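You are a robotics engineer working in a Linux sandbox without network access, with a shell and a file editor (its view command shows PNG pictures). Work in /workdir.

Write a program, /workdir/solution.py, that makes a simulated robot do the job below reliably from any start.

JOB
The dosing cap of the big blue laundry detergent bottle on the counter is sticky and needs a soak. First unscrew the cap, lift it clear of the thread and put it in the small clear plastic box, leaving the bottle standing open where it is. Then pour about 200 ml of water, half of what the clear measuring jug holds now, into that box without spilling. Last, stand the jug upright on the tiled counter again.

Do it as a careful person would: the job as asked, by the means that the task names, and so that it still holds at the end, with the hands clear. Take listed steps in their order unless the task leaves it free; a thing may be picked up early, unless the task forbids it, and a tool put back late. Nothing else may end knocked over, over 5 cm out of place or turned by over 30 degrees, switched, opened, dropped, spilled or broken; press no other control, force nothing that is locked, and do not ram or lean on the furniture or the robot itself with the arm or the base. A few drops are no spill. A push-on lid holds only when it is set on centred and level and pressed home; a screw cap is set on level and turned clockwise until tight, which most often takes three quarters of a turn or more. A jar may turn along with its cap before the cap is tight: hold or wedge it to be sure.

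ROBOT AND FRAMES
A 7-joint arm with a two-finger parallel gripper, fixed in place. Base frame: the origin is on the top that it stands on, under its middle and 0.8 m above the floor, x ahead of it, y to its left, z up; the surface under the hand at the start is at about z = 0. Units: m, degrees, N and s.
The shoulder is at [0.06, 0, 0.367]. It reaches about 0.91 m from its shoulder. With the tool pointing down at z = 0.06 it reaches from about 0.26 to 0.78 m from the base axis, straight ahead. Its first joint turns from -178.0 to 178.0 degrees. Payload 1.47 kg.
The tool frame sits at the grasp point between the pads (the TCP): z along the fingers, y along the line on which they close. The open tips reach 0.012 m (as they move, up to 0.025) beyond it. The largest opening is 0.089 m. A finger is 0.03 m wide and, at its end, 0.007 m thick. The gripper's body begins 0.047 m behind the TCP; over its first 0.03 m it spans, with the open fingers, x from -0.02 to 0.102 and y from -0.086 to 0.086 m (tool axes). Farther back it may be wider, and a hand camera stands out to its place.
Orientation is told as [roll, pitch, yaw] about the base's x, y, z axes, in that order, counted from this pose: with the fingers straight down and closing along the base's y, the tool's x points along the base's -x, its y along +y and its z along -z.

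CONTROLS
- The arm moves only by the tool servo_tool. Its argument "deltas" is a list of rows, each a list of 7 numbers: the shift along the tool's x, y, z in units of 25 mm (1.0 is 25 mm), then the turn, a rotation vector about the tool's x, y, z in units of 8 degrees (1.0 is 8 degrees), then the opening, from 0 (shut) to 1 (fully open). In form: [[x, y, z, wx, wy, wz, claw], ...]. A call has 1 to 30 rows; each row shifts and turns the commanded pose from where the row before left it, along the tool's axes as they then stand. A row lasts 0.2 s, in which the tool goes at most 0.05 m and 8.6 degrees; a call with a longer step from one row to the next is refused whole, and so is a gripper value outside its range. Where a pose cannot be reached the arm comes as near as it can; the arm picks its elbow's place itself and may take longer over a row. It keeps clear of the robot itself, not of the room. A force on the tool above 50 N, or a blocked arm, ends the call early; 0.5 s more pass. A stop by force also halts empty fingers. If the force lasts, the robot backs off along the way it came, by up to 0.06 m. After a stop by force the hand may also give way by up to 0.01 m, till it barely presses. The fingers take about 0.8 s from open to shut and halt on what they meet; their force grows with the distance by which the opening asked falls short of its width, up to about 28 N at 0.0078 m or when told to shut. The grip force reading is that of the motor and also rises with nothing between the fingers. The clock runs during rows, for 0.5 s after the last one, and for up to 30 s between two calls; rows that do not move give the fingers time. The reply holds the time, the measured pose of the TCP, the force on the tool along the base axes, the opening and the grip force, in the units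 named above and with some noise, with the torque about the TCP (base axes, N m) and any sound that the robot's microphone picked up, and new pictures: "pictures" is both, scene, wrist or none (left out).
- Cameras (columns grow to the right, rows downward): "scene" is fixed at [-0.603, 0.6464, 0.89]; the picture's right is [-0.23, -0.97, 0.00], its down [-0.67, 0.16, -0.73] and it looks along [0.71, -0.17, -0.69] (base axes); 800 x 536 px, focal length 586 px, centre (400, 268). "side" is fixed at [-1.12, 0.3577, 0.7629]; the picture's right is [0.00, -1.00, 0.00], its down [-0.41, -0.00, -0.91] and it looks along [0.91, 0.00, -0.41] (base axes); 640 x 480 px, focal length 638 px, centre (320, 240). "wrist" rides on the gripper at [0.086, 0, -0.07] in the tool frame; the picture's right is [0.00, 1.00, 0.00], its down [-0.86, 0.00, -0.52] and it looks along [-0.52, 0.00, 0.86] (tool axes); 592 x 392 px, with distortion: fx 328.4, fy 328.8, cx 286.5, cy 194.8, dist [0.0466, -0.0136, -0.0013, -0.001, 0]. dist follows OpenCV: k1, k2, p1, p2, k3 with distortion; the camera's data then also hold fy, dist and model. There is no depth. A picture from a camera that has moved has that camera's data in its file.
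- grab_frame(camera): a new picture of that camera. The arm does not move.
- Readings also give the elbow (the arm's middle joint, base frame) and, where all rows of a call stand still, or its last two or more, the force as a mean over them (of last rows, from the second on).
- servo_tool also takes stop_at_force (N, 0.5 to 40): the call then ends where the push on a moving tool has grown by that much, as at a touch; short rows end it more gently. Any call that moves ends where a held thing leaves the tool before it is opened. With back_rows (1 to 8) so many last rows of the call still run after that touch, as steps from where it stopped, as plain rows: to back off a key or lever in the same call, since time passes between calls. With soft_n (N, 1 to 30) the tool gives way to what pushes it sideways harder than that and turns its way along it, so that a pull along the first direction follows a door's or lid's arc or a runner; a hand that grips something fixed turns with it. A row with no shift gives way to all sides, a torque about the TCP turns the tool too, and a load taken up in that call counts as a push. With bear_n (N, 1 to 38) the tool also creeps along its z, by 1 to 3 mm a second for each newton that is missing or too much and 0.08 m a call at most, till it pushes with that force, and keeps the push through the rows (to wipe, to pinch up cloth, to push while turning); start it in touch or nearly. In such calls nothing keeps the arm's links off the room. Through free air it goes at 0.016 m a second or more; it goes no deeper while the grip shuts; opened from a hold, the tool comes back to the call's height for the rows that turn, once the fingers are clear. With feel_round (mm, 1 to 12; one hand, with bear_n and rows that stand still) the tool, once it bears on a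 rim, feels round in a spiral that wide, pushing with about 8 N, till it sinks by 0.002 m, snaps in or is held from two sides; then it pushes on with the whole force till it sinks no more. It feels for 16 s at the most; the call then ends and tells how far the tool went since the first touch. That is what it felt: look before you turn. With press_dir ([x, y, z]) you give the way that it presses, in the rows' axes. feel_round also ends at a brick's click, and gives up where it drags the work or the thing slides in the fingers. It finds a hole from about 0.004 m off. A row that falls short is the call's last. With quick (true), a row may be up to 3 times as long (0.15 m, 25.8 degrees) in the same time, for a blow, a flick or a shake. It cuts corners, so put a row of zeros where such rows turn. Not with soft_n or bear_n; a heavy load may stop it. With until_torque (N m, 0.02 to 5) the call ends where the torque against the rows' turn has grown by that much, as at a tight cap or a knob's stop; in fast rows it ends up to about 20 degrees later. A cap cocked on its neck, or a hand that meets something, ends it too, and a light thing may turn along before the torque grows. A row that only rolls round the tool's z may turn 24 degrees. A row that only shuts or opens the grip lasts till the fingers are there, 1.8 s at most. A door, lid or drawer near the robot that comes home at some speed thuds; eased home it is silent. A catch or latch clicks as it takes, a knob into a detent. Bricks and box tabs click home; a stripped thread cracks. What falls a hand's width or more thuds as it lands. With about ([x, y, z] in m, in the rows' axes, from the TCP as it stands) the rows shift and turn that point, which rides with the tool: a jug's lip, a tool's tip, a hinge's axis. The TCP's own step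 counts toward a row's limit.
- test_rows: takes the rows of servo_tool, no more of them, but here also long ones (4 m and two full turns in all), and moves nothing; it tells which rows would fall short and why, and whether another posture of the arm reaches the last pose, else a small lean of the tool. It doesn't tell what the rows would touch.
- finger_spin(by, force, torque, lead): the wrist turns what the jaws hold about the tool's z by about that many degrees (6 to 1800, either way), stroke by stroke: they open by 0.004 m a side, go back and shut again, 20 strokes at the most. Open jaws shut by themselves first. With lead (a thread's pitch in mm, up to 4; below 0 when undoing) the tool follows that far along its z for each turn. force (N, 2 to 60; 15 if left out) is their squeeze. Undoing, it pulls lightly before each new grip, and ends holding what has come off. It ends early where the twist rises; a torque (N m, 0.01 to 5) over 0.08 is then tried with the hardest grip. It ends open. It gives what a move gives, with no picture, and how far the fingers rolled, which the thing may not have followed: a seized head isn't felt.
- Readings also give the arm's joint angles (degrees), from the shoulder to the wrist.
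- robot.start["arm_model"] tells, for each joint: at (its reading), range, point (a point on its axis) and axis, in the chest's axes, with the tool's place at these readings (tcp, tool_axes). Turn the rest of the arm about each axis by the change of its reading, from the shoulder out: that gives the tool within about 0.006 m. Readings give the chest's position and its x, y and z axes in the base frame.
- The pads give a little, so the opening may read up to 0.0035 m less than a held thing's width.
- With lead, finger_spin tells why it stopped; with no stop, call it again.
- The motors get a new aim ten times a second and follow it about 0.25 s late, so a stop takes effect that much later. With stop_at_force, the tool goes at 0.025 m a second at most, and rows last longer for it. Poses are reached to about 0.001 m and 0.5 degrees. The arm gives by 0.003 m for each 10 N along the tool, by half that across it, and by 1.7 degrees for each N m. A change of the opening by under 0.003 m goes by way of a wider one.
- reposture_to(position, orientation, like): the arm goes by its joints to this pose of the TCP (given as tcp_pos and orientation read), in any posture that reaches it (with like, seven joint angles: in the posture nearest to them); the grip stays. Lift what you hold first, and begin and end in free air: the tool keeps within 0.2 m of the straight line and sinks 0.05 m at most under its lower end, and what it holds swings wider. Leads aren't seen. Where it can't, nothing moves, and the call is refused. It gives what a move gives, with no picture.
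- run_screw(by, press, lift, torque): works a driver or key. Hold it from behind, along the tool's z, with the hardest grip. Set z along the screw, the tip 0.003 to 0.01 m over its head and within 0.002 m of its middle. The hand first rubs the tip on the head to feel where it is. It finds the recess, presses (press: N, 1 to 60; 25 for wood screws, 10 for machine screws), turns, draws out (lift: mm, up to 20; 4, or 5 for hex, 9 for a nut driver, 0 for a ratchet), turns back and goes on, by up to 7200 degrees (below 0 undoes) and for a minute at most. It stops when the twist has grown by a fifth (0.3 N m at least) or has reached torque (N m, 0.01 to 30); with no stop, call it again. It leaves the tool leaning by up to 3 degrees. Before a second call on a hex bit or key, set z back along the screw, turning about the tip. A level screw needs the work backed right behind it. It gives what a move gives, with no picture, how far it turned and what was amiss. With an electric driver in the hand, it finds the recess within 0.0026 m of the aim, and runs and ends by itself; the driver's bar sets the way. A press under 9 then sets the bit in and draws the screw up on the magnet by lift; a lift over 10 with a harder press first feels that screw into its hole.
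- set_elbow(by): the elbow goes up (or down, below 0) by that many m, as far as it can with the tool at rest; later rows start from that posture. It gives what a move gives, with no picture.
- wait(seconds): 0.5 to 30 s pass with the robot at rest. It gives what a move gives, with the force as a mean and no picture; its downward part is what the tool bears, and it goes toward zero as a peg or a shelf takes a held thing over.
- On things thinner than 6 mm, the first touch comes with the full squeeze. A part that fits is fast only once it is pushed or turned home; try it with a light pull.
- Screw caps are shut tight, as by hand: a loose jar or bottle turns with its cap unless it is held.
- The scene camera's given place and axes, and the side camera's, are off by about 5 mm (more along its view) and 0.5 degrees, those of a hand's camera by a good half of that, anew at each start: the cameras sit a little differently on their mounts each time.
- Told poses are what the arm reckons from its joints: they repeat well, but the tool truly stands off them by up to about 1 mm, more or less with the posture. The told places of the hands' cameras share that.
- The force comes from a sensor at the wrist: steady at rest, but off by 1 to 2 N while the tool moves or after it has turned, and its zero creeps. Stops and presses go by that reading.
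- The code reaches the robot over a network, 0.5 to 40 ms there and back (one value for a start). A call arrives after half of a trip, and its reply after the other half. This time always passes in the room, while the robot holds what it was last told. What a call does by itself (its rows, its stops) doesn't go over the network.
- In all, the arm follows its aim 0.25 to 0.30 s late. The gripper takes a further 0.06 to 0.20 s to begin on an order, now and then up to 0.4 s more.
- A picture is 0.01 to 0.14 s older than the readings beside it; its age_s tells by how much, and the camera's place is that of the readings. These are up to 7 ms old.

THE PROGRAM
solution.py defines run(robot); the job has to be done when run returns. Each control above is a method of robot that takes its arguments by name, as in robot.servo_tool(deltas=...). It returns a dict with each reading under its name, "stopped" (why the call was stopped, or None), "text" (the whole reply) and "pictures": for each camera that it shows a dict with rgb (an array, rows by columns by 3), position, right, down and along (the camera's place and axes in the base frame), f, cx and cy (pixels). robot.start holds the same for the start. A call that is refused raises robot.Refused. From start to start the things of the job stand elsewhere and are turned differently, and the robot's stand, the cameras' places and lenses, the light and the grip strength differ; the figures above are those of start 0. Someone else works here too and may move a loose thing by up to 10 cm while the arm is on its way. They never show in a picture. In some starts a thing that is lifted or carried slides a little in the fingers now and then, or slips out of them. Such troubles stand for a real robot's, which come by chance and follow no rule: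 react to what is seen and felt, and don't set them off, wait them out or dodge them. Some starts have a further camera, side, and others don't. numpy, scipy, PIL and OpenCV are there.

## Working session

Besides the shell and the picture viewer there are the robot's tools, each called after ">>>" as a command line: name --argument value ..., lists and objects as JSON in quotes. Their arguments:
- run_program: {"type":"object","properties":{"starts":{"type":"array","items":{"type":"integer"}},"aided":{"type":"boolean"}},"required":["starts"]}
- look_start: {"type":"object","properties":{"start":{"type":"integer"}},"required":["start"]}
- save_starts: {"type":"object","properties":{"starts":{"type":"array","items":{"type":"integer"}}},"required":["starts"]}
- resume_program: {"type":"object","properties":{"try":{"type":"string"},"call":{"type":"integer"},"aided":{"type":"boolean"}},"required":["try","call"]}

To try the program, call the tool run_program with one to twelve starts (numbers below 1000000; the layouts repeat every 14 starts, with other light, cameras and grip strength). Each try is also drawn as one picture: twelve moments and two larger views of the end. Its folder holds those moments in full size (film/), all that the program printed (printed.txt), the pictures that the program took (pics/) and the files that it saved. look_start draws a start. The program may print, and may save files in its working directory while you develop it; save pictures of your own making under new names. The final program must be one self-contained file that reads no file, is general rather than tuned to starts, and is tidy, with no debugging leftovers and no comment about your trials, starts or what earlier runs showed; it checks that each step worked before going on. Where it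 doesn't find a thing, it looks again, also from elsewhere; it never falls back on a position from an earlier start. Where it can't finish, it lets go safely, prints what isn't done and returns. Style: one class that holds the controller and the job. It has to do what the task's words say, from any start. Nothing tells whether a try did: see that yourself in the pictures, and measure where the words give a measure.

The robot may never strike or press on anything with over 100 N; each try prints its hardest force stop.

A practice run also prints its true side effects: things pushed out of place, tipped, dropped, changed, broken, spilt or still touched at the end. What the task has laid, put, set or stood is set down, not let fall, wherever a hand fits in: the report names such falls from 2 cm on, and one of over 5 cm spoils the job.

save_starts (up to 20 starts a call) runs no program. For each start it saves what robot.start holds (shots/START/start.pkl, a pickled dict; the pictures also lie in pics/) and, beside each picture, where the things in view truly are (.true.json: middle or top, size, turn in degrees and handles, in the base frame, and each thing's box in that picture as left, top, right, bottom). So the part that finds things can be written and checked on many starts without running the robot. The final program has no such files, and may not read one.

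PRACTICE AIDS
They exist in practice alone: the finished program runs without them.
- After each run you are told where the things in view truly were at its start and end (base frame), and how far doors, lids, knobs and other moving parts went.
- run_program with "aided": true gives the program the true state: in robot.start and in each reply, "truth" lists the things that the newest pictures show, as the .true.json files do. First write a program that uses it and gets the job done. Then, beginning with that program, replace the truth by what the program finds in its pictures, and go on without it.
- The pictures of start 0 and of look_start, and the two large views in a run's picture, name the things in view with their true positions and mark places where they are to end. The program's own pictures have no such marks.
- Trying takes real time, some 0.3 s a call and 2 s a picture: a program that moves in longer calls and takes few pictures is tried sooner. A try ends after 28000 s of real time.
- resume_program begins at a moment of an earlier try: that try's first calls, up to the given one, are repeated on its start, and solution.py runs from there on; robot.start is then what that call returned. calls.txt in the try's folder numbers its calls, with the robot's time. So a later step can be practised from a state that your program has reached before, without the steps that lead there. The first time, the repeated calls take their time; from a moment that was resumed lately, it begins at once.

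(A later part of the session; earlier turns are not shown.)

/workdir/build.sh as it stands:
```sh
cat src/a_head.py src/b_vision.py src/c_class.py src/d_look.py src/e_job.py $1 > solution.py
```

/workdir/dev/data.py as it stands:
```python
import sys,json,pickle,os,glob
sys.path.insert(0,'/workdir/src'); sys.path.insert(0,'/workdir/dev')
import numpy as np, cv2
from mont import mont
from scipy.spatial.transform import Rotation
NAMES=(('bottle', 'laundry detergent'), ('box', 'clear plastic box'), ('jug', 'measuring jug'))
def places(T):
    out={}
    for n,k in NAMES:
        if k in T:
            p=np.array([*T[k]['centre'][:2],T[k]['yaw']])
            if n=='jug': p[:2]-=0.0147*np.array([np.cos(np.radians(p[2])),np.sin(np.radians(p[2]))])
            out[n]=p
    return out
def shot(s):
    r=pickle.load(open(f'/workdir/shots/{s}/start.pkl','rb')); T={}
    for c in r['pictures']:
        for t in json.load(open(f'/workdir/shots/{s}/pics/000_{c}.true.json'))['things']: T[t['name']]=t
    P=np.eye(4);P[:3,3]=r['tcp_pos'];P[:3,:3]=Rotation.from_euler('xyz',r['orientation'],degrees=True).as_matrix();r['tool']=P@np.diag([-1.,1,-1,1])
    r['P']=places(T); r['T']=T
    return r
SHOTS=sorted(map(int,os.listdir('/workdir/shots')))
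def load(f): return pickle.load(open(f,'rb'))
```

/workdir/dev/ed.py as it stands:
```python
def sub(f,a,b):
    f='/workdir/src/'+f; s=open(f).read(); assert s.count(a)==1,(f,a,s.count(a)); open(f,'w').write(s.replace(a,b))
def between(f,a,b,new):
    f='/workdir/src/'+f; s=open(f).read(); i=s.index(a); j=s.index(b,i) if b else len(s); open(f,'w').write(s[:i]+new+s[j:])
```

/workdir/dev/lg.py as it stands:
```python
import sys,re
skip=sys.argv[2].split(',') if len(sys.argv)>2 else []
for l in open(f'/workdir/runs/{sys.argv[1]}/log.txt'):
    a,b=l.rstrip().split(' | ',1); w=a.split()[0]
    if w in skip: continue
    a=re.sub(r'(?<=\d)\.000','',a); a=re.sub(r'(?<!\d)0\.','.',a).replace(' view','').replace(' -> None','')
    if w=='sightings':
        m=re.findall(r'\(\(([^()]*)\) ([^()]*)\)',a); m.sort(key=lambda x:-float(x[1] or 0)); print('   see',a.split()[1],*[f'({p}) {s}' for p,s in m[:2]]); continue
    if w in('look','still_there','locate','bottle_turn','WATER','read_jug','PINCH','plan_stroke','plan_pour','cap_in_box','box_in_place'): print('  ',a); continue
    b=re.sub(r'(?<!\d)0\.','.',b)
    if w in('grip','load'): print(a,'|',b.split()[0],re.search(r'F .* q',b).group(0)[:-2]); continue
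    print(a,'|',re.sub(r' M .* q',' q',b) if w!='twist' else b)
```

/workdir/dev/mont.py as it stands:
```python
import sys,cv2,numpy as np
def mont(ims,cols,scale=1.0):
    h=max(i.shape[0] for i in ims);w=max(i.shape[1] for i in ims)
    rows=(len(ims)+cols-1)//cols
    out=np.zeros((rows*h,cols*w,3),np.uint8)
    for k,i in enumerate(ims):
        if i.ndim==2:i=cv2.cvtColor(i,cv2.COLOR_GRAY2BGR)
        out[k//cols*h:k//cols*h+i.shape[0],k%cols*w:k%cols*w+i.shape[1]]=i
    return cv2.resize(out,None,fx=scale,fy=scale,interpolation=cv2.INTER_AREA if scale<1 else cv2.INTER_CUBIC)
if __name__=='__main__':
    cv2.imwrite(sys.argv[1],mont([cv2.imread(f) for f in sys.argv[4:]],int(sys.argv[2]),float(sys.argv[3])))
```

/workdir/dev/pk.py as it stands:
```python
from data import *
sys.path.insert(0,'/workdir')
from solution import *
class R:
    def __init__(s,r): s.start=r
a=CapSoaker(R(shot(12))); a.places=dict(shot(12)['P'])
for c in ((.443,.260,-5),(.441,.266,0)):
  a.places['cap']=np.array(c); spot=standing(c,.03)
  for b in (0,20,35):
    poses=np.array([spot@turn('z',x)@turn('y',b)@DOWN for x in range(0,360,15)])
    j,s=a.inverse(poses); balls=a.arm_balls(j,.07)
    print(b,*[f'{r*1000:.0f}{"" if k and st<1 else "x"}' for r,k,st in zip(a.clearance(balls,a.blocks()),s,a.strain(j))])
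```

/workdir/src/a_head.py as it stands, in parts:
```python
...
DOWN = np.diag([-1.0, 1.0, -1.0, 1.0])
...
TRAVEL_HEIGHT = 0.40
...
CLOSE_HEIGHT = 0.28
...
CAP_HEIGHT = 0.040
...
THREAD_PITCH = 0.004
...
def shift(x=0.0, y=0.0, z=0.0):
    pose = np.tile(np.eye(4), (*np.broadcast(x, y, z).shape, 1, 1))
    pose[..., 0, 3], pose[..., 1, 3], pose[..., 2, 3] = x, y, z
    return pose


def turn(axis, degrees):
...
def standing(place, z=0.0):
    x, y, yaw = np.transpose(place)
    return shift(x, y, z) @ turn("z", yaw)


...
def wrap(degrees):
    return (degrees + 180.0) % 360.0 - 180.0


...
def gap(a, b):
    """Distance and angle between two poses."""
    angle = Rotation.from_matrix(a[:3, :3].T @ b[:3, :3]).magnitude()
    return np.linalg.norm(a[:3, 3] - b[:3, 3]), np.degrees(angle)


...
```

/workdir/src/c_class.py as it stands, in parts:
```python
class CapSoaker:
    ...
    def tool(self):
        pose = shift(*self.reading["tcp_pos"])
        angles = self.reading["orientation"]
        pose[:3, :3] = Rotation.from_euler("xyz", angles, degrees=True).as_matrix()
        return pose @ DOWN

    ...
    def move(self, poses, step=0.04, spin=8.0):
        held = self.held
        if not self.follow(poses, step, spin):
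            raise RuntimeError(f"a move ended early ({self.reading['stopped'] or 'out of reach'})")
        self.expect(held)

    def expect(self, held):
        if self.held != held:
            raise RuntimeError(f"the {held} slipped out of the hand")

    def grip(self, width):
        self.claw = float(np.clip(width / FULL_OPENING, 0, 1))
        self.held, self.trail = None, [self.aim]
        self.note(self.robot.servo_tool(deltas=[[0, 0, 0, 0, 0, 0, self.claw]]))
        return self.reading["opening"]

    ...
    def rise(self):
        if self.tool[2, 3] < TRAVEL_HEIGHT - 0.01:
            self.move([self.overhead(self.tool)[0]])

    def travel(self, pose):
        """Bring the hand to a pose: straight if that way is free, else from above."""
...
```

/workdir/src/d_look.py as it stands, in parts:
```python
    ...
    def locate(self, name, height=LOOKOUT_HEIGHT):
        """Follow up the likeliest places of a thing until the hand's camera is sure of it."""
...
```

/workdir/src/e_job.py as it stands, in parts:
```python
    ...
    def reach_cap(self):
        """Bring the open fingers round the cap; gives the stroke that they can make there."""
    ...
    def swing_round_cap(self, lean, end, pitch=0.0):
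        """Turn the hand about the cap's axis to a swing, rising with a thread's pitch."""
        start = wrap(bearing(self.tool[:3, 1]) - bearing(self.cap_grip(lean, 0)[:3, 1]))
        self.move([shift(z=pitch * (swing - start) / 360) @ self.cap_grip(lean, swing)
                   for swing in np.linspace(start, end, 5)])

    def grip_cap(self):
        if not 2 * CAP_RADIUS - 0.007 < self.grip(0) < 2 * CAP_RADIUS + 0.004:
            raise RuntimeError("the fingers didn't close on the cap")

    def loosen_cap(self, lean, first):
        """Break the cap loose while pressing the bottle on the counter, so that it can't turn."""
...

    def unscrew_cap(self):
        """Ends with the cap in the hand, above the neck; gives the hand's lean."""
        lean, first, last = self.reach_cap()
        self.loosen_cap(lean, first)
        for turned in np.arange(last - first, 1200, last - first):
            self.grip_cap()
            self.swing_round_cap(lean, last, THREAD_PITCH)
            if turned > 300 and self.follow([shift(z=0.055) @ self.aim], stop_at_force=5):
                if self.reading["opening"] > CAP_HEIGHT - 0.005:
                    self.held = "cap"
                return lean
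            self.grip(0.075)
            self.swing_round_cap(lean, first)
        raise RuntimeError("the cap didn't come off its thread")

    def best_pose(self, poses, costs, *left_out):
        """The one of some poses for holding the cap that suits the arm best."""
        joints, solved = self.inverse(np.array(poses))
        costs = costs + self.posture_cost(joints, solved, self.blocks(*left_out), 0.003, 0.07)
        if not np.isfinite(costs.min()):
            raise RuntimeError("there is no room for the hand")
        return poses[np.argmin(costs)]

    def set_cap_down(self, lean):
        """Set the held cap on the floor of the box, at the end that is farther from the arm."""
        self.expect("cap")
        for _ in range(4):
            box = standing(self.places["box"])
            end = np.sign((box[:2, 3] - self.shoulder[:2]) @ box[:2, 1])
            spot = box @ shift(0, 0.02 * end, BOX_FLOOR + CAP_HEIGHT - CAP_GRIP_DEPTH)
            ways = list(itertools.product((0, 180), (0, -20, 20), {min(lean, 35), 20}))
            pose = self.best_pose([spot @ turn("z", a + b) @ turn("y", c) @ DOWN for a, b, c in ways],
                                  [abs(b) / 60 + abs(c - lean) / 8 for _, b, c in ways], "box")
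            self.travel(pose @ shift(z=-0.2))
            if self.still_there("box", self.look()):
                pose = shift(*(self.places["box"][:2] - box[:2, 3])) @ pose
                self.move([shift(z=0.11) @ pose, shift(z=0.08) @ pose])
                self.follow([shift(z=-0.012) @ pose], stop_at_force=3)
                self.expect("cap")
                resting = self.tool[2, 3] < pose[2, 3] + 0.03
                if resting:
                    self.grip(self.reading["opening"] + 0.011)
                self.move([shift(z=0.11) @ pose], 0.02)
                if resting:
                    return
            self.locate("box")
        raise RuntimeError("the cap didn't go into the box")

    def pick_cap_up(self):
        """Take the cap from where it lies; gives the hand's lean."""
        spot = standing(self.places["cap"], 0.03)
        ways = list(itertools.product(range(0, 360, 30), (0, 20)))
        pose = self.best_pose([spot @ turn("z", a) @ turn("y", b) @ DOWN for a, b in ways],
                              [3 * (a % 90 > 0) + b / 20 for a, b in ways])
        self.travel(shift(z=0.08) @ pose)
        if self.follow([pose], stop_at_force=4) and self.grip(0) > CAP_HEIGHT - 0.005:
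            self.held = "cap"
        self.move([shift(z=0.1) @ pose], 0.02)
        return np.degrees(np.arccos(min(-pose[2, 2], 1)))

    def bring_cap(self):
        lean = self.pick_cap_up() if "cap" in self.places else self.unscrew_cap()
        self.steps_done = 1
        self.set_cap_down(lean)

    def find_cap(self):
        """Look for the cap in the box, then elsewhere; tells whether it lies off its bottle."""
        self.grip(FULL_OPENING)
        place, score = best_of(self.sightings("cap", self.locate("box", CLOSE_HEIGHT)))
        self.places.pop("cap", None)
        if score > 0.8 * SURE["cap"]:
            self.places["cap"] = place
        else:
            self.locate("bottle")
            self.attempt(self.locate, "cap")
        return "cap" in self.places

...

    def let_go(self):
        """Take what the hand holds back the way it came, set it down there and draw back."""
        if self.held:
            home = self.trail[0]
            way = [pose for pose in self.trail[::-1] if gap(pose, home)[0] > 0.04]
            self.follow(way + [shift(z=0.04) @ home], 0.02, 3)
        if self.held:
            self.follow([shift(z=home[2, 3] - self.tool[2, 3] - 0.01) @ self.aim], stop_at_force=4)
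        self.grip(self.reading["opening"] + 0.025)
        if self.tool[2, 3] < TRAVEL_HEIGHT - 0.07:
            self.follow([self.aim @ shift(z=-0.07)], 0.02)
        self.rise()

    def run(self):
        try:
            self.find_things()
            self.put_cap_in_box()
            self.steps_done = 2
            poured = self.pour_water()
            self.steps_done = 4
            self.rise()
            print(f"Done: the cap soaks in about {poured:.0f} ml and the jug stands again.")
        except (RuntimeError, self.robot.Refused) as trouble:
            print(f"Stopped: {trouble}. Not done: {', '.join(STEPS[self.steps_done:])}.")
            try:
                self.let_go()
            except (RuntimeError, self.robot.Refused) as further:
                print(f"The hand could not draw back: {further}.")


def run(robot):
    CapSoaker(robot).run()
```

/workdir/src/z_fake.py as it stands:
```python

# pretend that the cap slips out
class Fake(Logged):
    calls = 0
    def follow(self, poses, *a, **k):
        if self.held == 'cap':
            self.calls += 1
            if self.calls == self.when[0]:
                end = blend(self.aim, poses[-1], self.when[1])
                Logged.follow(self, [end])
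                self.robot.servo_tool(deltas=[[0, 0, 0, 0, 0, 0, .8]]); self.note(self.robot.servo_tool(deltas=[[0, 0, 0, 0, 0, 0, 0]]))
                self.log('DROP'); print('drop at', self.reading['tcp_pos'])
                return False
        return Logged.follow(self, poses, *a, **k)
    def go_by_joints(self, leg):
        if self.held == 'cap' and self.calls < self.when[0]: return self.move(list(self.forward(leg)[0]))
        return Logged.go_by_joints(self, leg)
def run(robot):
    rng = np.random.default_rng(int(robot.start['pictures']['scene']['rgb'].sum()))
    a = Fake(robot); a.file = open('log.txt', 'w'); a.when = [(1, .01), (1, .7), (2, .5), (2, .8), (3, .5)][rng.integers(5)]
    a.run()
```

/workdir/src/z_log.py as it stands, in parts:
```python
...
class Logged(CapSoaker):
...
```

```bash
cd /workdir/dev && python - <<'E'
from ed import *
sub('e_job.py','''    def set_cap_down(self, lean):''','''    def set_cap_down(self):''')
sub('e_job.py','''        self.expect("cap")
        for _ in range(4):''','''        lean = np.degrees(np.arcsin(self.tool[2, 0]))
        for _ in range(4):''')
between('e_job.py','    def pick_cap_up','    def find_cap','''    def pick_cap_up(self):
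        self.locate("cap", CLOSE_HEIGHT)
        spot = standing(self.places["cap"], 0.03)
        ways = list(itertools.product(range(0, 360, 15), (-20, 0, 20, 35)))
        pose = self.best_pose([spot @ turn("z", a) @ turn("y", b) @ DOWN for a, b in ways],
                              [abs(wrap(4 * a)) / 45 + abs(b) / 20 for a, b in ways])
        self.grip(0.078)
        self.travel(shift(z=0.08) @ pose)
        if self.follow([pose], stop_at_force=4) and self.grip(0) > CAP_HEIGHT - 0.005:
            self.held = "cap"
        self.move([shift(z=0.1) @ pose], 0.02)

    def bring_cap(self):
        if "cap" in self.places:
            self.pick_cap_up()
        else:
            self.unscrew_cap()
        self.steps_done = 1
        self.expect("cap")
        self.set_cap_down()

''')
between('e_job.py','    def unscrew_cap','    def best_pose','''    def unscrew_cap(self):
        """Turn the cap stroke by stroke until a light pull lifts it off the neck."""
        lean, first, last = self.reach_cap()
        self.loosen_cap(lean, first)
        for turned in np.arange(last - first, 1200, last - first):
            self.grip_cap()
            self.swing_round_cap(lean, last, THREAD_PITCH)
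            self.trail = [self.aim]
            if turned > 300 and self.follow([shift(z=0.055) @ self.aim], stop_at_force=5):
                if self.reading["opening"] > CAP_HEIGHT - 0.005:
                    self.held = "cap"
                return
            self.grip(0.075)
            self.swing_round_cap(lean, first)
        raise RuntimeError("the cap didn't come off its thread")

''')
between('e_job.py','    def let_go','    def run(self)','''    def let_go(self):
        """Take what the hand holds back the way it came, set it down there and draw back."""
        if self.held:
            home = self.trail[0]
            way = [pose for pose in self.trail[::-1] if gap(pose, home)[0] > 0.04]
            self.follow(way + [shift(z=0.04) @ home], 0.02, 3)
            if self.held:
                drop = self.tool[2, 3] - home[2, 3] + 0.01
                self.follow([shift(z=-drop) @ self.aim], stop_at_force=4)
        self.grip(self.reading["opening"] + 0.025)
        if self.tool[2, 3] < TRAVEL_HEIGHT - 0.07:
            self.follow([self.aim @ shift(z=-0.07)], 0.02)
        self.rise()

''')
E
cd .. && sh build.sh "src/z_log.py src/z_fake.py"; cd dev; sed -i 's/for b in (0,20,35)/for b in (-20,)/' pk.py; python pk.py; cd ..; python dev/lg.py 024_start7 twist,look,sightings | grep -n -B6 -A3 "left the tool" | cut -c1-200
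```

```text
-20 -42 -52 -52x -52x -53 -48 -65 -65 -48 -53 -52 -53 -52 -42 -28 -14 -6 -2 -4 -3 -2 -16 -17 -28
-20 -40 -47 -44x -47x -46 -53 -74 -63 -44 -47 -46 -48 -44 -33 -19 -6 2 -5 -6 -1 -4 -17 -17 -27
25-grip .075 -> .074 | 62.6 F -1.3 .0 .7 M .03 -.17 -.01 op .0744 .1
26-follow (T(-.001 .525 .275)) .040 8 -> True | 69.0 -.0012 .5249 .2754 o .3 .1 171.3 F .0 .0 -.2 q 100 14 -3 108 1 58 105
27-grip 0 -> .057 | 70.6 F .1 -.8 2.4 M -.03 .0 -.02 op .0568 27.4
28-follow (T(-.001 .525 .277)) .040 8 -> True | 77.0 -.0033 .5246 .2778 o -.1 .3 21.7 F -4.0 -.1 .7 q 77 15 21 108 -6 59 -101
29-follow (T(-.001 .525 .332)) (stop_at_force 5) -> True | 79.7 -.0015 .5245 .3332 o -.2 .1 21.3 F .1 -.1 -.4 q 77 12 22 102 -5 67 -101
30-follow (T(-.002 .524 .400)) .040 8 -> True | 81.1 -.0018 .5242 .4006 o -.3 .2 21.3 F .1 .0 -.3 q 76 11 23 93 -4 78 -102
31:follow (T(.365 .290 .400)) .040 8 -> False | 84.2 .3283 .3451 .4037 o .5 -1.2 -62.0 F 3.5 -2.2 .3 q 57 -8 -4 113 -2 75 -64 stopped in row 14: the held thing left the tool; the commanded pose is
32-grip .025 -> .025 | 85.4 F .7 .0 -.1 M .0 .08 .0 op .0248 .0
33-grip .089 -> .089 | 86.7 F .7 -.1 -.3 M .01 .09 .01 op .0888 .0
34-follow (T(.349 .289 .280)) .040 8 -> True | 90.5 .3497 .2888 .279 o -.3 9.8 -134.9 F .8 .1 -.7 q 45 -15 0 144 0 41 -1
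```

```bash
cd /workdir && for r in runs/01[89]* runs/02*; do echo -n "${r#runs/}:$(grep 'stop_at_force 3' $r/log.txt | sed 's/.*| //' | awk '{printf " %.0f", $4*1000}') ; "; done; echo; grep -l "left the tool" runs/*/log.txt runs/*/printed.txt 2>/dev/null; grep -h -B3 "left the tool" runs/020_start4/log.txt | cut -c1-260
```

```text
018_start0: ; 018_start12: 34 ; 018_start6: ; 019_start0: 35 ; 019_start10: 34 ; 019_start2: 43 ; 019_start5: 31 ; 019_start6: ; 020_start1: 34 ; 020_start13: 34 ; 020_start3: 30 ; 020_start4: ; 020_start6: 36 ; 021_start12: 35 ; 021_start13: 35 ; 021_start4: 30 ; 021_start7: 33 ; 021_start8: 36 ; 021_start9: 35 ; 022_start210: 34 ; 022_start211: 35 ; 022_start212: 43 ; 022_start213: 35 ; 022_start214: 30 ; 022_start215: 33 ; 022_start216: 34 ; 022_start217: 35 ; 022_start220: 35 ; 022_start221: 35 ; 022_start222: 34 ; 022_start223: 34 ; 023_start0: ; 023_start1: 34 ; 023_start11: 30 ; 023_start12: 35 ; 023_start3: ; 023_start5: 30 ; 023_start6: 34 ; 023_start7: ; 024_start0: ; 024_start1: 38 ; 024_start11: 32 ; 024_start12: ; 024_start13: 39 ; 024_start4: 38 ; 024_start7: ; 024_start9: 38 ; 
runs/012_start13/log.txt
runs/024_start13/log.txt
runs/024_start7/log.txt
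runs/012_start13/printed.txt
runs/013_start13/printed.txt
runs/014_start13/printed.txt
runs/024_start7/printed.txt
```

```bash
cd /workdir && python - <<'E'
s=open('src/z_fake.py').read()
s=s.replace('''def run(robot):''','''    carries = 0
    def carry(self, poses, *a):
        self.carries += 1
        if self.carries == self.fail_at:
            print('fault at carry', self.carries); raise RuntimeError('made-up fault')
        return Logged.carry(self, poses, *a)
def run(robot):''').replace("    a.run()","    a.fail_at = rng.integers(2, 10); a.run()").replace('[(1, .01), (1, .7), (2, .5), (2, .8), (3, .5)]','[(2, .6), (3, .9), (2, .5), (2, .8), (3, .5)]')
open('src/z_fake.py','w').write(s)
E
sh build.sh "src/z_log.py src/z_fake.py" && python -c "import solution"
```

```text
(no output)
```

>>> run_program --starts '[2,3,5,8,10,12]'

```text
start 2: the program ran to its end; ended at 399 s after 209 calls; force stops 0; side effects: none; picture: runs/025_start2/film.png
truly, at the start (base frame, m): laundry detergent middle [0.008, 0.861, 0.142], turned 26.0 degrees; lid middle [0.008, 0.861, 0.267], turned 26.0 degrees; clear plastic box middle [0.347, 0.586, 0.03], turned -78.0 degrees; measuring jug middle [0.121, 0.406, 0.073], turned -1.0 degrees; tiled counter top [0.29, 0.25, 0.0], turned -90.0 degrees
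truly, at the end (base frame, m): laundry detergent middle [0.008, 0.861, 0.142], turned 27.0 degrees; lid middle [0.372, 0.593, 0.028], turned -84.0 degrees; clear plastic box middle [0.354, 0.589, 0.03], turned -70.0 degrees; measuring jug middle [0.221, 0.472, 0.073], turned -138.0 degrees; tiled counter top [0.29, 0.25, 0.0], turned -90.0 degrees; bottle cap middle [0.554, 0.376, 0.229], turned -140.0 degrees; bottle cap middle [0.642, 0.417, 0.319], turned -125.0 degrees; clear lid middle [0.346, 0.591, 0.002], turned -78.0 degrees
truly, parts that move: spray head turns from -25 (shut) to 30 (open) degrees: 0 at the start, 0 to 0 on the way, 0 at the end; tap gooseneck turns from -20 (shut) to 15 (open) degrees: 0 at the start, 0 to 0 on the way, 0 at the end; left insole heel turns from -75 (shut) to 75 (open) degrees: -2.6 at the start, -2.6 to -2.6 on the way, -2.6 at the end; right insole heel turns from -75 (shut) to 75 (open) degrees: 0 at the start, 0 to 0 on the way, 0 at the end; tap lever turns from 0 (shut) to 90 (open) degrees: 0 at the start, 0 to 0 on the way, 0 at the end; right insole toe turns from -75 (shut) to 75 (open) degrees: -0 at the start, -0 to -0 on the way, -0 at the end
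drop at [0.2605, 0.6021, 0.3733]
Looking again: a move ended early (out of reach).
Looking again: a move ended early (out of reach).
fault at carry 9
Looking again: made-up fault.
Done: the cap soaks in about 196 ml and the jug stands again.

start 3: the program ran to its end; ended at 133 s after 84 calls; force stops 0; side effects: laundry detergent/cap was dropped, not set down; picture: runs/025_start3/film.png
truly, at the start (base frame, m): laundry detergent middle [0.259, 0.137, 0.142], turned 141.0 degrees; lid middle [0.259, 0.137, 0.267], turned 141.0 degrees; clear plastic box middle [0.313, 0.347, 0.03], turned 12.0 degrees; measuring jug middle [0.628, 0.082, 0.073], turned -87.0 degrees; tiled counter top [0.65, 0.29, 0.0], turned 0.0 degrees
truly, at the end (base frame, m): laundry detergent middle [0.259, 0.136, 0.142], turned 145.0 degrees; lid middle [0.233, 0.244, 0.022], turned 174.0 degrees; clear plastic box middle [0.312, 0.347, 0.03], turned 13.0 degrees; measuring jug middle [0.628, 0.082, 0.073], turned -87.0 degrees; tiled counter top [0.65, 0.29, 0.0], turned 0.0 degrees; spray head middle [0.017, 0.469, 0.305], turned to 0.0 degrees (shut -25.0, open 30.0); bottle cap middle [0.524, 0.554, 0.229], turned -50.0 degrees; bottle cap middle [0.483, 0.642, 0.319], turned -35.0 degrees; tap gooseneck middle [0.006, 0.566, 0.404], turned to 0.0 degrees (shut -20.0, open 15.0); clear lid middle [0.309, 0.346, 0.003], turned 12.0 degrees; green basin middle [0.275, 0.551, 0.04], turned 0.0 degrees; shoe soap bottle middle [0.524, 0.554, 0.117], turned -50.0 degrees; big water bottle middle [0.483, 0.642, 0.162], turned -35.0 degrees
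truly, parts that move: spray head turns from -25 (shut) to 30 (open) degrees: 0 at the start, 0 to 0 on the way, 0 at the end; tap gooseneck turns from -20 (shut) to 15 (open) degrees: 0 at the start, 0 to 0 on the way, 0 at the end; tap lever turns from 0 (shut) to 90 (open) degrees: 0 at the start, 0 to 0 on the way, 0 at the end; tap spout turns from -70 (shut) to 70 (open) degrees: 0 at the start, 0 to 0 on the way, 0 at the end
drop at [0.2872, 0.2761, 0.3995]
Looking again: a move ended early (out of reach).
Looking again: there is no room for the hand.
Looking again: there is no room for the hand.
Looking again: there is no room for the hand.
Stopped: the cap isn't in the box. Not done: put the cap in the box, pour the water, stand the jug on the counter, draw the hand back.

start 5: the program ran to its end; ended at 290 s after 134 calls; force stops 0; side effects: none; picture: runs/025_start5/film.png
truly, at the start (base frame, m): laundry detergent middle [0.133, 0.345, 0.142], turned 59.0 degrees; lid middle [0.133, 0.345, 0.267], turned 59.0 degrees; clear plastic box middle [0.347, 0.186, 0.03], turned -78.0 degrees; measuring jug middle [0.089, -0.228, 0.073], turned 108.0 degrees; tiled counter top [0.29, -0.15, 0.0], turned -90.0 degrees; spray switch middle [0.449, 0.487, 0.325], turned to -0.0 degrees (shut 0.0, open 22.0); spray head middle [0.469, 0.483, 0.305], turned to 0.0 degrees (shut -25.0, open 30.0); tap gooseneck middle [0.567, 0.494, 0.404], turned to 0.0 degrees (shut -20.0, open 15.0)
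truly, at the end (base frame, m): laundry detergent middle [0.132, 0.345, 0.142], turned 60.0 degrees; lid middle [0.366, 0.186, 0.028], turned -29.0 degrees; clear plastic box middle [0.348, 0.186, 0.03], turned -78.0 degrees; measuring jug middle [0.093, -0.235, 0.073], turned 101.0 degrees; tiled counter top [0.29, -0.15, 0.0], turned -90.0 degrees; right insole heel middle [0.181, -0.219, 0.003], turned to 0.0 degrees (shut -75.0, open 75.0); shoelace middle [0.233, -0.341, 0.002]
truly, parts that move: spray switch turns from 0 (shut) to 22 (open) degrees: -0 at the start, -0 to -0 on the way, -0 at the end; spray head turns from -25 (shut) to 30 (open) degrees: 0 at the start, 0 to 0 on the way, 0 at the end; tap gooseneck turns from -20 (shut) to 15 (open) degrees: 0 at the start, 0 to 0 on the way, 0 at the end; tap spout turns from -70 (shut) to 70 (open) degrees: 0 at the start, 0 to 0 on the way, 0 at the end; tile cleaner bottle trigger turns from 0 (shut) to 20 (open) degrees: -0 at the start, -0 to -0 on the way, -0 at the end; tap lever turns from 0 (shut) to 90 (open) degrees: 0 at the start, 0 to 0 on the way, 0 at the end; left insole heel turns from -75 (shut) to 75 (open) degrees: -2.6 at the start, -2.6 to -2.6 on the way, -2.6 at the end; left insole toe turns from -75 (shut) to 75 (open) degrees: -0.1 at the start, -0.1 to -0.1 on the way, -0.1 at the end
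drop at [0.2358, 0.3033, 0.4023]
Looking again: a move ended early (out of reach).
fault at carry 8
Looking again: made-up fault.
Done: the cap soaks in about 203 ml and the jug stands again.

start 8: the program ran to its end; ended at 197 s after 97 calls; force stops 0; side effects: laundry detergent/cap was dropped, not set down; picture: runs/025_start8/film.png
truly, at the start (base frame, m): laundry detergent middle [0.315, 0.147, 0.142], turned 125.0 degrees; lid middle [0.315, 0.147, 0.267], turned 124.0 degrees; clear plastic box middle [0.313, 0.347, 0.03], turned 12.0 degrees; measuring jug middle [0.692, 0.031, 0.073], turned -95.0 degrees; tiled counter top [0.65, 0.29, 0.0], turned 0.0 degrees; bottle cap middle [0.524, 0.554, 0.229], turned -50.0 degrees; bottle cap middle [0.483, 0.642, 0.319], turned -35.0 degrees
truly, at the end (base frame, m): laundry detergent middle [0.311, 0.146, 0.142], turned 133.0 degrees; lid middle [0.31, 0.366, 0.028], turned 87.0 degrees; clear plastic box middle [0.314, 0.347, 0.03], turned 12.0 degrees; measuring jug middle [0.695, 0.032, 0.073], turned -94.0 degrees; tiled counter top [0.65, 0.29, 0.0], turned 0.0 degrees; right insole heel middle [0.719, 0.181, 0.003], turned to 0.0 degrees (shut -75.0, open 75.0)
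truly, parts that move: spray head turns from -25 (shut) to 30 (open) degrees: 0 at the start, 0 to 0 on the way, 0 at the end; tap gooseneck turns from -20 (shut) to 15 (open) degrees: 0 at the start, 0 to 0 on the way, 0 at the end; tap spout turns from -70 (shut) to 70 (open) degrees: 0 at the start, 0 to 0 on the way, 0 at the end; tap lever turns from 0 (shut) to 90 (open) degrees: 0 at the start, 0 to 0 on the way, 0 at the end; right insole heel turns from -75 (shut) to 75 (open) degrees: 0 at the start, 0 to 0 on the way, 0 at the end; right insole toe turns from -75 (shut) to 75 (open) degrees: -0 at the start, -0 to -0 on the way, -0 at the end; dial turns from 0 (shut) to 355 (open) degrees: 0 at the start, 0 to 0 on the way, 0 at the end
drop at [0.3061, 0.3664, 0.3164]
Looking again: a move ended early (out of reach).
fault at carry 8
Looking again: made-up fault.
Done: the cap soaks in about 204 ml and the jug stands again.

start 10: the program ran to its end; ended at 315 s after 159 calls; force stops 0; side effects: laundry detergent/cap was dropped, not set down; picture: runs/025_start10/film.png
truly, at the start (base frame, m): laundry detergent middle [0.581, 0.513, 0.142], turned 39.0 degrees; lid middle [0.581, 0.513, 0.267], turned 39.0 degrees; clear plastic box middle [0.66, 0.169, 0.03], turned -123.0 degrees; measuring jug middle [0.217, 0.141, 0.073], turned 6.0 degrees; tiled counter top [0.382, -0.028, 0.0], turned -135.0 degrees; right insole heel middle [0.256, 0.0, 0.003], turned to 0.0 degrees (shut -75.0, open 75.0); shoelace middle [0.207, -0.123, 0.002]; right insole middle [0.334, -0.072, 0.005], turned -43.0 degrees; shoelace middle [0.104, -0.224, 0.002]; right insole toe middle [0.408, -0.135, 0.002], turned to -0.0 degrees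 (shut -75.0, open 75.0); sponge middle [0.272, -0.293, 0.016]; dial middle [0.191, -0.332, 0.048], turned to 0.0 degrees (shut 0.0, open 355.0); kitchen timer middle [0.191, -0.332, 0.017], turned -145.0 degrees; yellow-green cloth middle [0.444, -0.243, 0.007], its own corners [[0.466, -0.126, 0.001], [0.324, -0.253, 0.001], [0.424, -0.358, 0.001], [0.563, -0.225, 0.005]], 70% lying open; tile cleaner bottle trigger middle [0.312, -0.391, 0.225], turned to -0.0 degrees (shut 0.0, open 20.0)
truly, at the end (base frame, m): laundry detergent middle [0.581, 0.514, 0.142], turned 47.0 degrees; lid middle [0.624, 0.179, 0.028], turned 27.0 degrees; clear plastic box middle [0.66, 0.169, 0.03], turned -123.0 degrees; measuring jug middle [0.218, 0.143, 0.073], turned 6.0 degrees; tiled counter top [0.382, -0.028, 0.0], turned -135.0 degrees; right insole heel middle [0.256, 0.0, 0.003], turned to 0.0 degrees (shut -75.0, open 75.0); right insole middle [0.334, -0.072, 0.005], turned -43.0 degrees
truly, parts that move: right insole heel turns from -75 (shut) to 75 (open) degrees: 0 at the start, 0 to 0 on the way, 0 at the end; right insole toe turns from -75 (shut) to 75 (open) degrees: -0 at the start, -0 to -0 on the way, -0 at the end; dial turns from 0 (shut) to 355 (open) degrees: 0 at the start, 0 to 0 on the way, 0 at the end; tile cleaner bottle trigger turns from 0 (shut) to 20 (open) degrees: -0 at the start, -0 to -0 on the way, -0 at the end; spray head turns from -25 (shut) to 30 (open) degrees: 0 at the start, 0 to 0 on the way, 0 at the end; tap gooseneck turns from -20 (shut) to 15 (open) degrees: 0 at the start, 0 to 0 on the way, 0 at the end
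drop at [0.6227, 0.1789, 0.4013]
Looking again: a move ended early (out of reach).
fault at carry 2
Looking again: made-up fault.
Done: the cap soaks in about 219 ml and the jug stands again.

start 12: the program ran to its end; ended at 161 s after 111 calls; force stops 0; side effects: laundry detergent/cap was dropped, not set down; picture: runs/025_start12/film.png
truly, at the start (base frame, m): laundry detergent middle [0.497, 0.038, 0.142], turned -171.0 degrees; lid middle [0.497, 0.038, 0.267], turned -171.0 degrees; clear plastic box middle [0.313, 0.347, 0.03], turned 12.0 degrees; measuring jug middle [0.461, 0.173, 0.073], turned 1.0 degrees; tiled counter top [0.65, 0.29, 0.0], turned 0.0 degrees
truly, at the end (base frame, m): laundry detergent middle [0.497, 0.039, 0.142], turned -170.0 degrees; lid middle [0.449, 0.189, 0.053], turned -130.0 degrees; clear plastic box middle [0.313, 0.347, 0.03], turned 12.0 degrees; measuring jug middle [0.461, 0.173, 0.073], turned 1.0 degrees; tiled counter top [0.65, 0.29, 0.0], turned 0.0 degrees
truly, parts that move: spray head turns from -25 (shut) to 30 (open) degrees: 0 at the start, 0 to 0 on the way, 0 at the end; tap gooseneck turns from -20 (shut) to 15 (open) degrees: 0 at the start, 0 to 0 on the way, 0 at the end; right insole heel turns from -75 (shut) to 75 (open) degrees: 0 at the start, 0 to 0 on the way, 0 at the end; tap lever turns from 0 (shut) to 90 (open) degrees: 0 at the start, 0 to 0 on the way, 0 at the end; right insole toe turns from -75 (shut) to 75 (open) degrees: -0 at the start, -0 to -0 on the way, -0 at the end
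drop at [0.4498, 0.1858, 0.3995]
Looking again: a move ended early (out of reach).
Looking again: there is no room for the hand.
Looking again: there is no room for the hand.
Looking again: there is no room for the hand.
Stopped: the cap isn't in the box. Not done: put the cap in the box, pour the water, stand the jug on the counter, draw the hand back.
```

```bash
cd /workdir && python dev/lg.py 025_start2 twist,look,sightings | awk '/DROP/{f=1} f' | cut -c1-175 | head -75; cd dev; python pourfit.py 024 025 | cut -c1-150
```

```text
DROP | 114.8 .2605 .6021 .3733 o 4.0 33.7 -62.1 F -.3 -.2 1.3 q 2 49 85 100 -39 47 -26
grip .025 -> .025 | 116.0 F -.4 -.3 1.2 M -.05 -.07 -.04 op .025 .1
follow (T(.261 .602 .400)) .040 8 -> True | 117.1 .259 .6027 .4001 o 4.0 33.7 -62.1 F -.1 -.3 1.0 q 2 48 86 98 -37 50 -26
grip .089 -> .088 | 118.7 F -.2 -.1 1.1 M -.07 -.05 -.02 op .0885 .0
reposture (63.946 11.146 0 97.880 -.002 50.968 -0) | 121.9 .3289 .55 .4 o -.1 20.0 -116.0 F -1.1 -1.4 3.1 q 62 11 2 98 0 51 0
follow (T(.329 .551 .280)) .040 8 -> True | 123.7 .3298 .5516 .2796 o .0 19.9 -115.9 F -1.2 -1.1 3.3 q 61 18 3 110 -2 33 1
   locate box .280 ->
   cap_in_box -> (.059 .316)
follow (T(.330 .552 .400)) .040 8 -> True | 126.2 .3296 .5521 .4001 o .0 20.0 -115.9 F -1.4 -1.3 3.1 q 60 11 4 98 -1 51 0
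reposture (93.675 6.970 0 99.289 -.002 63.731 -0) | 127.7 .0233 .5546 .4003 o -.1 10.1 -86.3 F -.7 -.6 2.1 q 92 7 2 99 0 64 0
follow (T(.024 .555 .280)) .040 8 -> True | 129.4 .0251 .5545 .2793 o .3 10.0 -86.3 F -.8 -.9 2.5 q 90 12 4 113 -2 45 1
   locate cap .280 ->
grip .078 -> .078 | 130.7 F -.9 -.9 2.3 M .07 -.13 -.01 op .0776 .0
follow (T(.023 .547 .110)) .040 8 -> True | 132.6 .0245 .547 .1098 o .2 -.1 -90.0 F -.8 -1.2 2.5 q 92 33 2 110 -2 37 5
follow (T(.023 .547 .030)) (stop_at_force 4) -> True | 136.4 .0246 .5461 .0293 o .3 -.1 -90.0 F .1 .2 .0 q 92 44 2 108 -3 28 6
grip 0 -> .058 | 138.1 F .0 .0 .2 M -.01 .0 .0 op .0581 27.7
follow (T(.023 .547 .130)) .020 8 -> True | 140.1 .0243 .5467 .1297 o .2 -.1 -89.9 F .1 .0 -.1 q 92 31 2 110 -2 40 5
follow (T(.024 .547 .400)) .040 8 -> True | 142.5 .0255 .5462 .3996 o .2 -.2 -90.0 F .0 .0 -.2 q 89 14 5 88 -2 79 5
reposture (62.967 43.849 0 41.534 .066 94.527 135.580) | 145.8 .3565 .5813 .3998 o .1 -.2 107.7 F -.6 -.3 .3 q 64 44 -2 42 2 95 135
follow (T(.363 .595 .234)) .040 8 -> True | 147.7 .3627 .5948 .2339 o -.1 -.1 107.2 F -.3 -.2 .6 q 64 45 -2 67 2 68 135
   still_there box -> True
follow (T(.361 .597 .114)) .040 8 -> True | 149.8 .362 .5968 .1139 o -.1 -.1 107.2 F -.2 -.3 .6 q 64 54 -2 71 2 54 135
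follow (T(.361 .597 .022)) (stop_at_force 3) -> False | 153.8 .3618 .5969 .0376 o -.1 -.1 107.2 F .0 .2 .8 q 63 63 0 69 0 48 136 stopped in row 3: the force on the tool change
grip .069 -> .069 | 154.8 F .0 -.1 -.1 M .01 .0 .0 op .0686 .0
follow (T(.361 .597 .144)) .020 8 -> True | 156.9 .3614 .5964 .1437 o -.2 -.2 107.2 F .0 .1 -.3 q 64 51 -1 72 1 57 136
grip .089 -> .089 | 158.1 F -.1 .2 -.2 M -.03 -.02 .0 op .0889 .0
follow (T(.325 .556 .280)) .040 8 -> True | 162.7 .3245 .5556 .2793 o .0 20.1 -115.6 F .1 .2 .0 q 40 20 26 109 -15 34 10
   locate box .280 ->
   cap_in_box -> (-.005 -.019)
   cap_in_box -> (-.005 -.019)
follow (T(.325 .556 .400)) .040 8 -> True | 165.1 .3244 .5552 .3998 o .0 20.1 -115.7 F -.2 .0 .0 q 38 13 29 98 -9 51 6
reposture (85.962 27.458 0 73.859 24.908 44.780 -39.979) | 167.6 .0629 .7373 .4601 o .2 39.9 -66.6 F 1.0 .8 -2.1 q 84 27 2 74 23 44 -39
follow (T(.061 .737 .460)) .040 8 -> True | 169.5 .0595 .7377 .46 o .2 39.9 -66.5 F .9 .9 -2.3 q 84 27 2 74 23 44 -39
   locate bottle ->
grip .089 -> .089 | 170.6 F 1.1 .8 -2.1 M .1 .21 .12 op .0889 .1
reposture (80.873 -23.497 0 130.409 4.262 63.895 -24.170) | 174.1 .1083 .3941 .3996 o .0 10.1 -76.6 F .6 .4 -1.1 q 78 -23 2 130 5 64 -25
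follow (T(.109 .393 .280)) .040 8 -> True | 176.5 .1093 .3921 .2801 o .0 10.1 -76.6 F .6 .8 -1.0 q 80 -17 1 146 6 42 -26
   locate jug .280 ->
follow (T(.111 .385 .240)) .040 8 -> True | 179.4 .1117 .3842 .2406 o -.1 9.9 -76.5 F .4 .5 -.8 q 80 -14 1 150 7 35 -28
   still_there jug -> True
   read_jug -> 391.604
   plan_pour (view) -> ((92 .113 25 0 0 -90) (T(.228 .579 .110)) 180)
grip .034 -> .034 | 184.8 F .5 .6 -1.0 M -.05 .09 .02 op .0339 .0
follow (T(.143 .466 .194)) .040 8 -> True | 187.8 .1435 .4656 .1943 o -4.6 25.0 -.6 F 2.5 2.6 -4.6 q 78 20 -9 114 28 62 -127
   still_there jug -> True
follow (T(.136 .466 .181)) .015 8 -> True | 190.3 .1364 .4657 .1816 o -4.6 25.0 -1.2 F 2.5 2.7 -4.6 q 79 21 -8 115 29 60 -127
follow (T(.109 .462 .122)) (stop_at_force 4) -> True | 193.4 .1093 .4611 .1227 o -4.6 25.0 -1.1 F .1 .0 -.2 q 79 26 -4 119 33 51 -129
load -> .090 | 194.6 F .1 .0 -.1 M -.01 .01 .0 op .0339 .0
grip 0 -> .007 | 195.7 F .0 .0 .0 M .27 -.04 .0 op .0066 28.0
follow (T(.109 .462 .147)) .005 8 -> True | 197.9 .109 .4614 .1477 o -4.7 24.9 -1.3 F -.1 -.1 -5.7 q 79 23 -4 119 31 54 -127
load -> 5.750 | 199.0 F .1 .0 -5.8 M .31 .02 -.01 op .0066 28.1
follow (T(.109 .462 .232)) .006 8 -> True | 202.9 .1092 .4613 .2327 o -4.4 25.0 -1.3 F .0 .0 -5.9 q 80 14 -7 117 27 64 -121
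follow (T(.225 .524 .232)) .020 5 -> True | 211.8 .2251 .5221 .2324 o -4.3 25.1 -179.6 F -2.6 -3.2 .3 q 123 22 -46 118 -13 38 88
   PINCH .220 (92.108 119.556 32.621 1.407 -1.995 -88.196) tilt 7.756
   PINCH .157 (93.370 117.954 11.386 .608 .213 -89.305) tilt 13.694
   PINCH .199 (89.334 129.420 32.225 1.375 -1.999 -88.684) tilt 7.359
   PINCH .257 (88.932 119.799 38.375 .411 .522 -90.769) tilt 13.131
   PINCH .113 (91.152 123.035 -.431 .544 -.357 -91.996) tilt 25.665
   still_there box -> True
   box_in_place -> True
follow (T(.229 .524 .185)) .010 3 -> True | 221.9 .232 .5258 .194 o -2.4 -3.3 176.0 F -.7 -5.4 13.2 q 95 27 -27 108 21 48 60
   PINCH .250 (90.589 120.664 38.986 .411 .358 -88) tilt 42.404
   PINCH .193 (89.975 129.652 30.178 1.132 -1.976 -88.096) tilt 33.525
   PINCH .198 (89.826 135.189 36.991 .606 .343 -88.139) tilt 40.404
   PINCH .228 (89.297 126.265 51.106 .433 .498 -88.362) tilt 54.467
   PINCH .146 (88.419 129.887 13.058 .680 .018 -88.001) tilt 16.548
follow (T(.236 .524 .175)) .010 1.500 -> False | 229.1 .2429 .5271 .1907 o -5.5 -10.4 179.3 F .9 -5.9 21.1 q 88 28 -23 106 29 51 49
follow (T(.109 .462 .162)) .020 3 -> False | 235.7 .2254 .4998 .2174 o -4.2 23.9 -153.7 F -2.4 -3.2 -.2 q 117 14 -43 132 -17 20 64
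follow (T(.225 .500 .112)) (stop_at_force 4) -> False | 237.3 .2255 .4991 .2015 o -3.9 23.8 -153.5 F -.1 -.1 -4.9 q 116 16 -42 132 -16 18 64 stopped in row 1: the force on the
grip .029 -> .028 | 238.5 F .7 -.6 1.3 M -.09 -.02 -.01 op .0281 .6
follow (T(.202 .482 .265)) .020 -> True | 240.2 .2026 .4823 .2651 o -3.9 23.8 -153.5 F .2 .1 .0 q 123 2 -46 133 -29 31 73
follow (T(.203 .482 .400)) .040 8 -> True | 242.1 .2021 .4822 .3997 o -3.8 24.0 -153.4 F .1 .1 -.1 q 126 -12 -42 120 -31 55 70
grip .089 -> .089 | 243.5 F -.1 .2 .0 M -.02 .0 -.02 op .0889 .1
reposture (81.063 -23.080 0 130.073 4.262 63.813 -24.160) | 246.1 .1077 .3958 .4004 o .1 10.0 -76.1 F 1.0 1.3 -1.8 q 79 -23 2 130 5 64 -25
follow (T(.108 .395 .280)) .040 8 -> True | 247.9 .1079 .3956 .28 o .0 9.8 -76.7 F 1.0 1.3 -1.6 q 78 -16 3 145 7 43 -26
024_start1    a -92 l 25 left 199 n5 1 head: meas 2.57 nominal 2.44 first 2.62 at42 2.87  leans 0.1 0.3 0.2 -0.1 -0.2 -1.3  roll -1.0
024_start11   a 107 l 25 left 194 n5 1 head: meas 2.03 nominal 1.96 first 2.15 at42 2.28  leans 0.1 0.3 0.3 -0.1 0.2 -1.1  roll -0.9
024_start13   a -52 l  0 left 209 n5 1 head: meas 3.01 nominal 3.40 first 4.23 at42 3.56  leans -0.4 0.4 0.5 0.8 3.1 1.4  roll 0.5
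024_start4    a 107 l 12 left 179 n5 1 head: meas 1.11 nominal 1.63 first 1.40 at42 1.07  leans -0.2 -0.7 -0.6 -0.7 -0.9 -0.7  roll -0.5
024_start9    a  92 l 12 left 182 n5 1 head: meas 1.55 nominal 2.47 first 2.28 at42 1.74  leans -0.1 -0.7 -0.9 -1.0 -0.9 -0.9  roll -0.8
025_start10   a  72 l 25 left 184 n5 1 head: meas 2.63 nominal 2.92 first 2.77 at42 2.86  leans 0.1 0.2 -0.6 -0.0 0.2 0.7  roll -0.7
025_start2    a  72 l 25 left 195 n5 1 head: meas 2.28 nominal 3.54 first 2.58 at42 2.23  leans -0.7 -1.0 -0.9 -1.0 -1.0 -1.0  roll -0.8
025_start5    a  92 l  0 left 195 n5 1 head: meas 14.81 nominal 7.67 first 7.50 at42 2.34  leans -0.1 -5.3 -5.5 -17.8 -4.7 7.6 -31.1 -5.6 -20.2 -4.4 7
025_start8    a  72 l 25 left 193 n5 1 head: meas 2.72 nominal 3.06 first 3.13 at42 3.24  leans 0.2 0.3 -0.1 -0.1  roll -0.8
19.18661737344894
```

```bash
cd /workdir/dev && ls ../runs/025_start2/*.pinch ../runs/025_start2/film; cat > v3.py <<'E'
from data import *
fs=sorted(glob.glob('../runs/025_start2/*.pinch'))
ims=[cv2.resize(load(f[:-6]+'_wrist.pkl')['pic']['rgb'][:,:,::-1],None,fx=1.3,fy=1.3) for f in fs[:2]]
n=int(fs[0][-8:-6])-1
ims.insert(0,cv2.resize(load(f'../runs/025_start2/{n}_wrist.pkl')['pic']['rgb'][:,:,::-1],None,fx=1.3,fy=1.3))
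f=sorted(glob.glob('../runs/022_start212/*.pinch'))[0]
ims.append(cv2.resize(load(f[:-6]+'_wrist.pkl')['pic']['rgb'][:,:,::-1],None,fx=1.3,fy=1.3))
cv2.imwrite('../pics/p1.png',mont(ims,2))
E
python v3.py; cd ..;  python dev/lg.py 022_start212 twist,look,sightings | awk '/plan_pour/{f=1} f' | cut -c1-175 | head -20
```

```text
../runs/025_start2/23.pinch
../runs/025_start2/25.pinch
../runs/025_start2/31.pinch
../runs/025_start2/38.pinch
../runs/025_start2/40.pinch
../runs/025_start2/41.pinch
../runs/025_start2/42.pinch
../runs/025_start2/43.pinch
../runs/025_start2/44.pinch

../runs/025_start2/film:
00_0s.png
01_9s.png
02_34s.png
03_60s.png
04_85s.png
05_110s.png
06_146s.png
07_180s.png
08_229s.png
09_272s.png
10_326s.png
11_399s.png
   plan_pour (view) -> ((92 .113 25 0 0 -90) (T(.228 .583 .110)) 180)
grip .034 -> .034 | 146.2 F .2 .0 .6 M -.04 .02 -.02 op .0344 .1
follow (T(.142 .467 .194)) .040 8 -> True | 149.2 .1416 .4672 .1945 o -4.6 24.8 -.7 F -.2 -.8 .6 q 78 20 -8 114 28 62 -127
   still_there jug -> True
follow (T(.138 .465 .181)) .015 8 -> True | 152.0 .1374 .4646 .181 o -4.6 24.8 -2.0 F -.3 -.9 .7 q 78 21 -7 116 29 59 -126
follow (T(.110 .461 .122)) (stop_at_force 4) -> True | 155.1 .1103 .4604 .1219 o -4.6 24.8 -2.0 F .1 .1 -.1 q 79 26 -4 120 33 50 -129
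load -> .140 | 156.3 F .0 .2 -.2 M -.02 .01 .01 op .0344 .0
grip 0 -> .007 | 157.6 F .1 -.3 -.1 M .17 -.03 .01 op .0071 28.0
follow (T(.110 .461 .147)) .005 8 -> True | 159.8 .1102 .461 .1479 o -4.5 24.7 -2.0 F .0 .0 -5.8 q 80 23 -6 120 32 53 -127
load -> 5.810 | 160.9 F .0 .0 -5.8 M .3 .02 .0 op .0071 27.9
follow (T(.110 .461 .232)) .006 8 -> True | 164.8 .1099 .4608 .232 o -4.6 24.7 -2.1 F .0 -.1 -5.7 q 80 13 -6 117 27 64 -121
follow (T(.226 .528 .232)) .020 5 -> True | 173.7 .2243 .5271 .2316 o -4.1 24.9 -179.4 F .6 1.4 -6.0 q 125 25 -49 117 -9 38 85
   PINCH .473 (91.740 114.201 24.116 1.415 -.608 -91.999) tilt 1.027
   still_there box -> True
   box_in_place -> True
follow (T(.234 .528 .178)) .010 3 -> True | 179.6 .2321 .5271 .1786 o -2.4 -17.7 178.4 F -.3 1.0 -5.5 q 87 32 -25 101 36 60 46
   PINCH .482 (91.010 114.116 24.203 1.441 -.749 -91.230) tilt 41.808
follow (T(.238 .528 .169)) .010 1.500 -> True | 183.3 .2377 .5274 .169 o -1.8 -25.6 178.2 F .7 1.3 -5.8 q 80 37 -22 96 40 67 42
load -> 5.610 | 184.4 F .4 1.2 -5.6 M -.47 -.24 .04 op .0071 27.5
follow (T(.249 .528 .162)) .010 .400 -> True | 192.0 .248 .5268 .1616 o -1.6 -37.7 178.2 F .7 1.1 -4.6 q 71 44 -18 86 45 79 38
```

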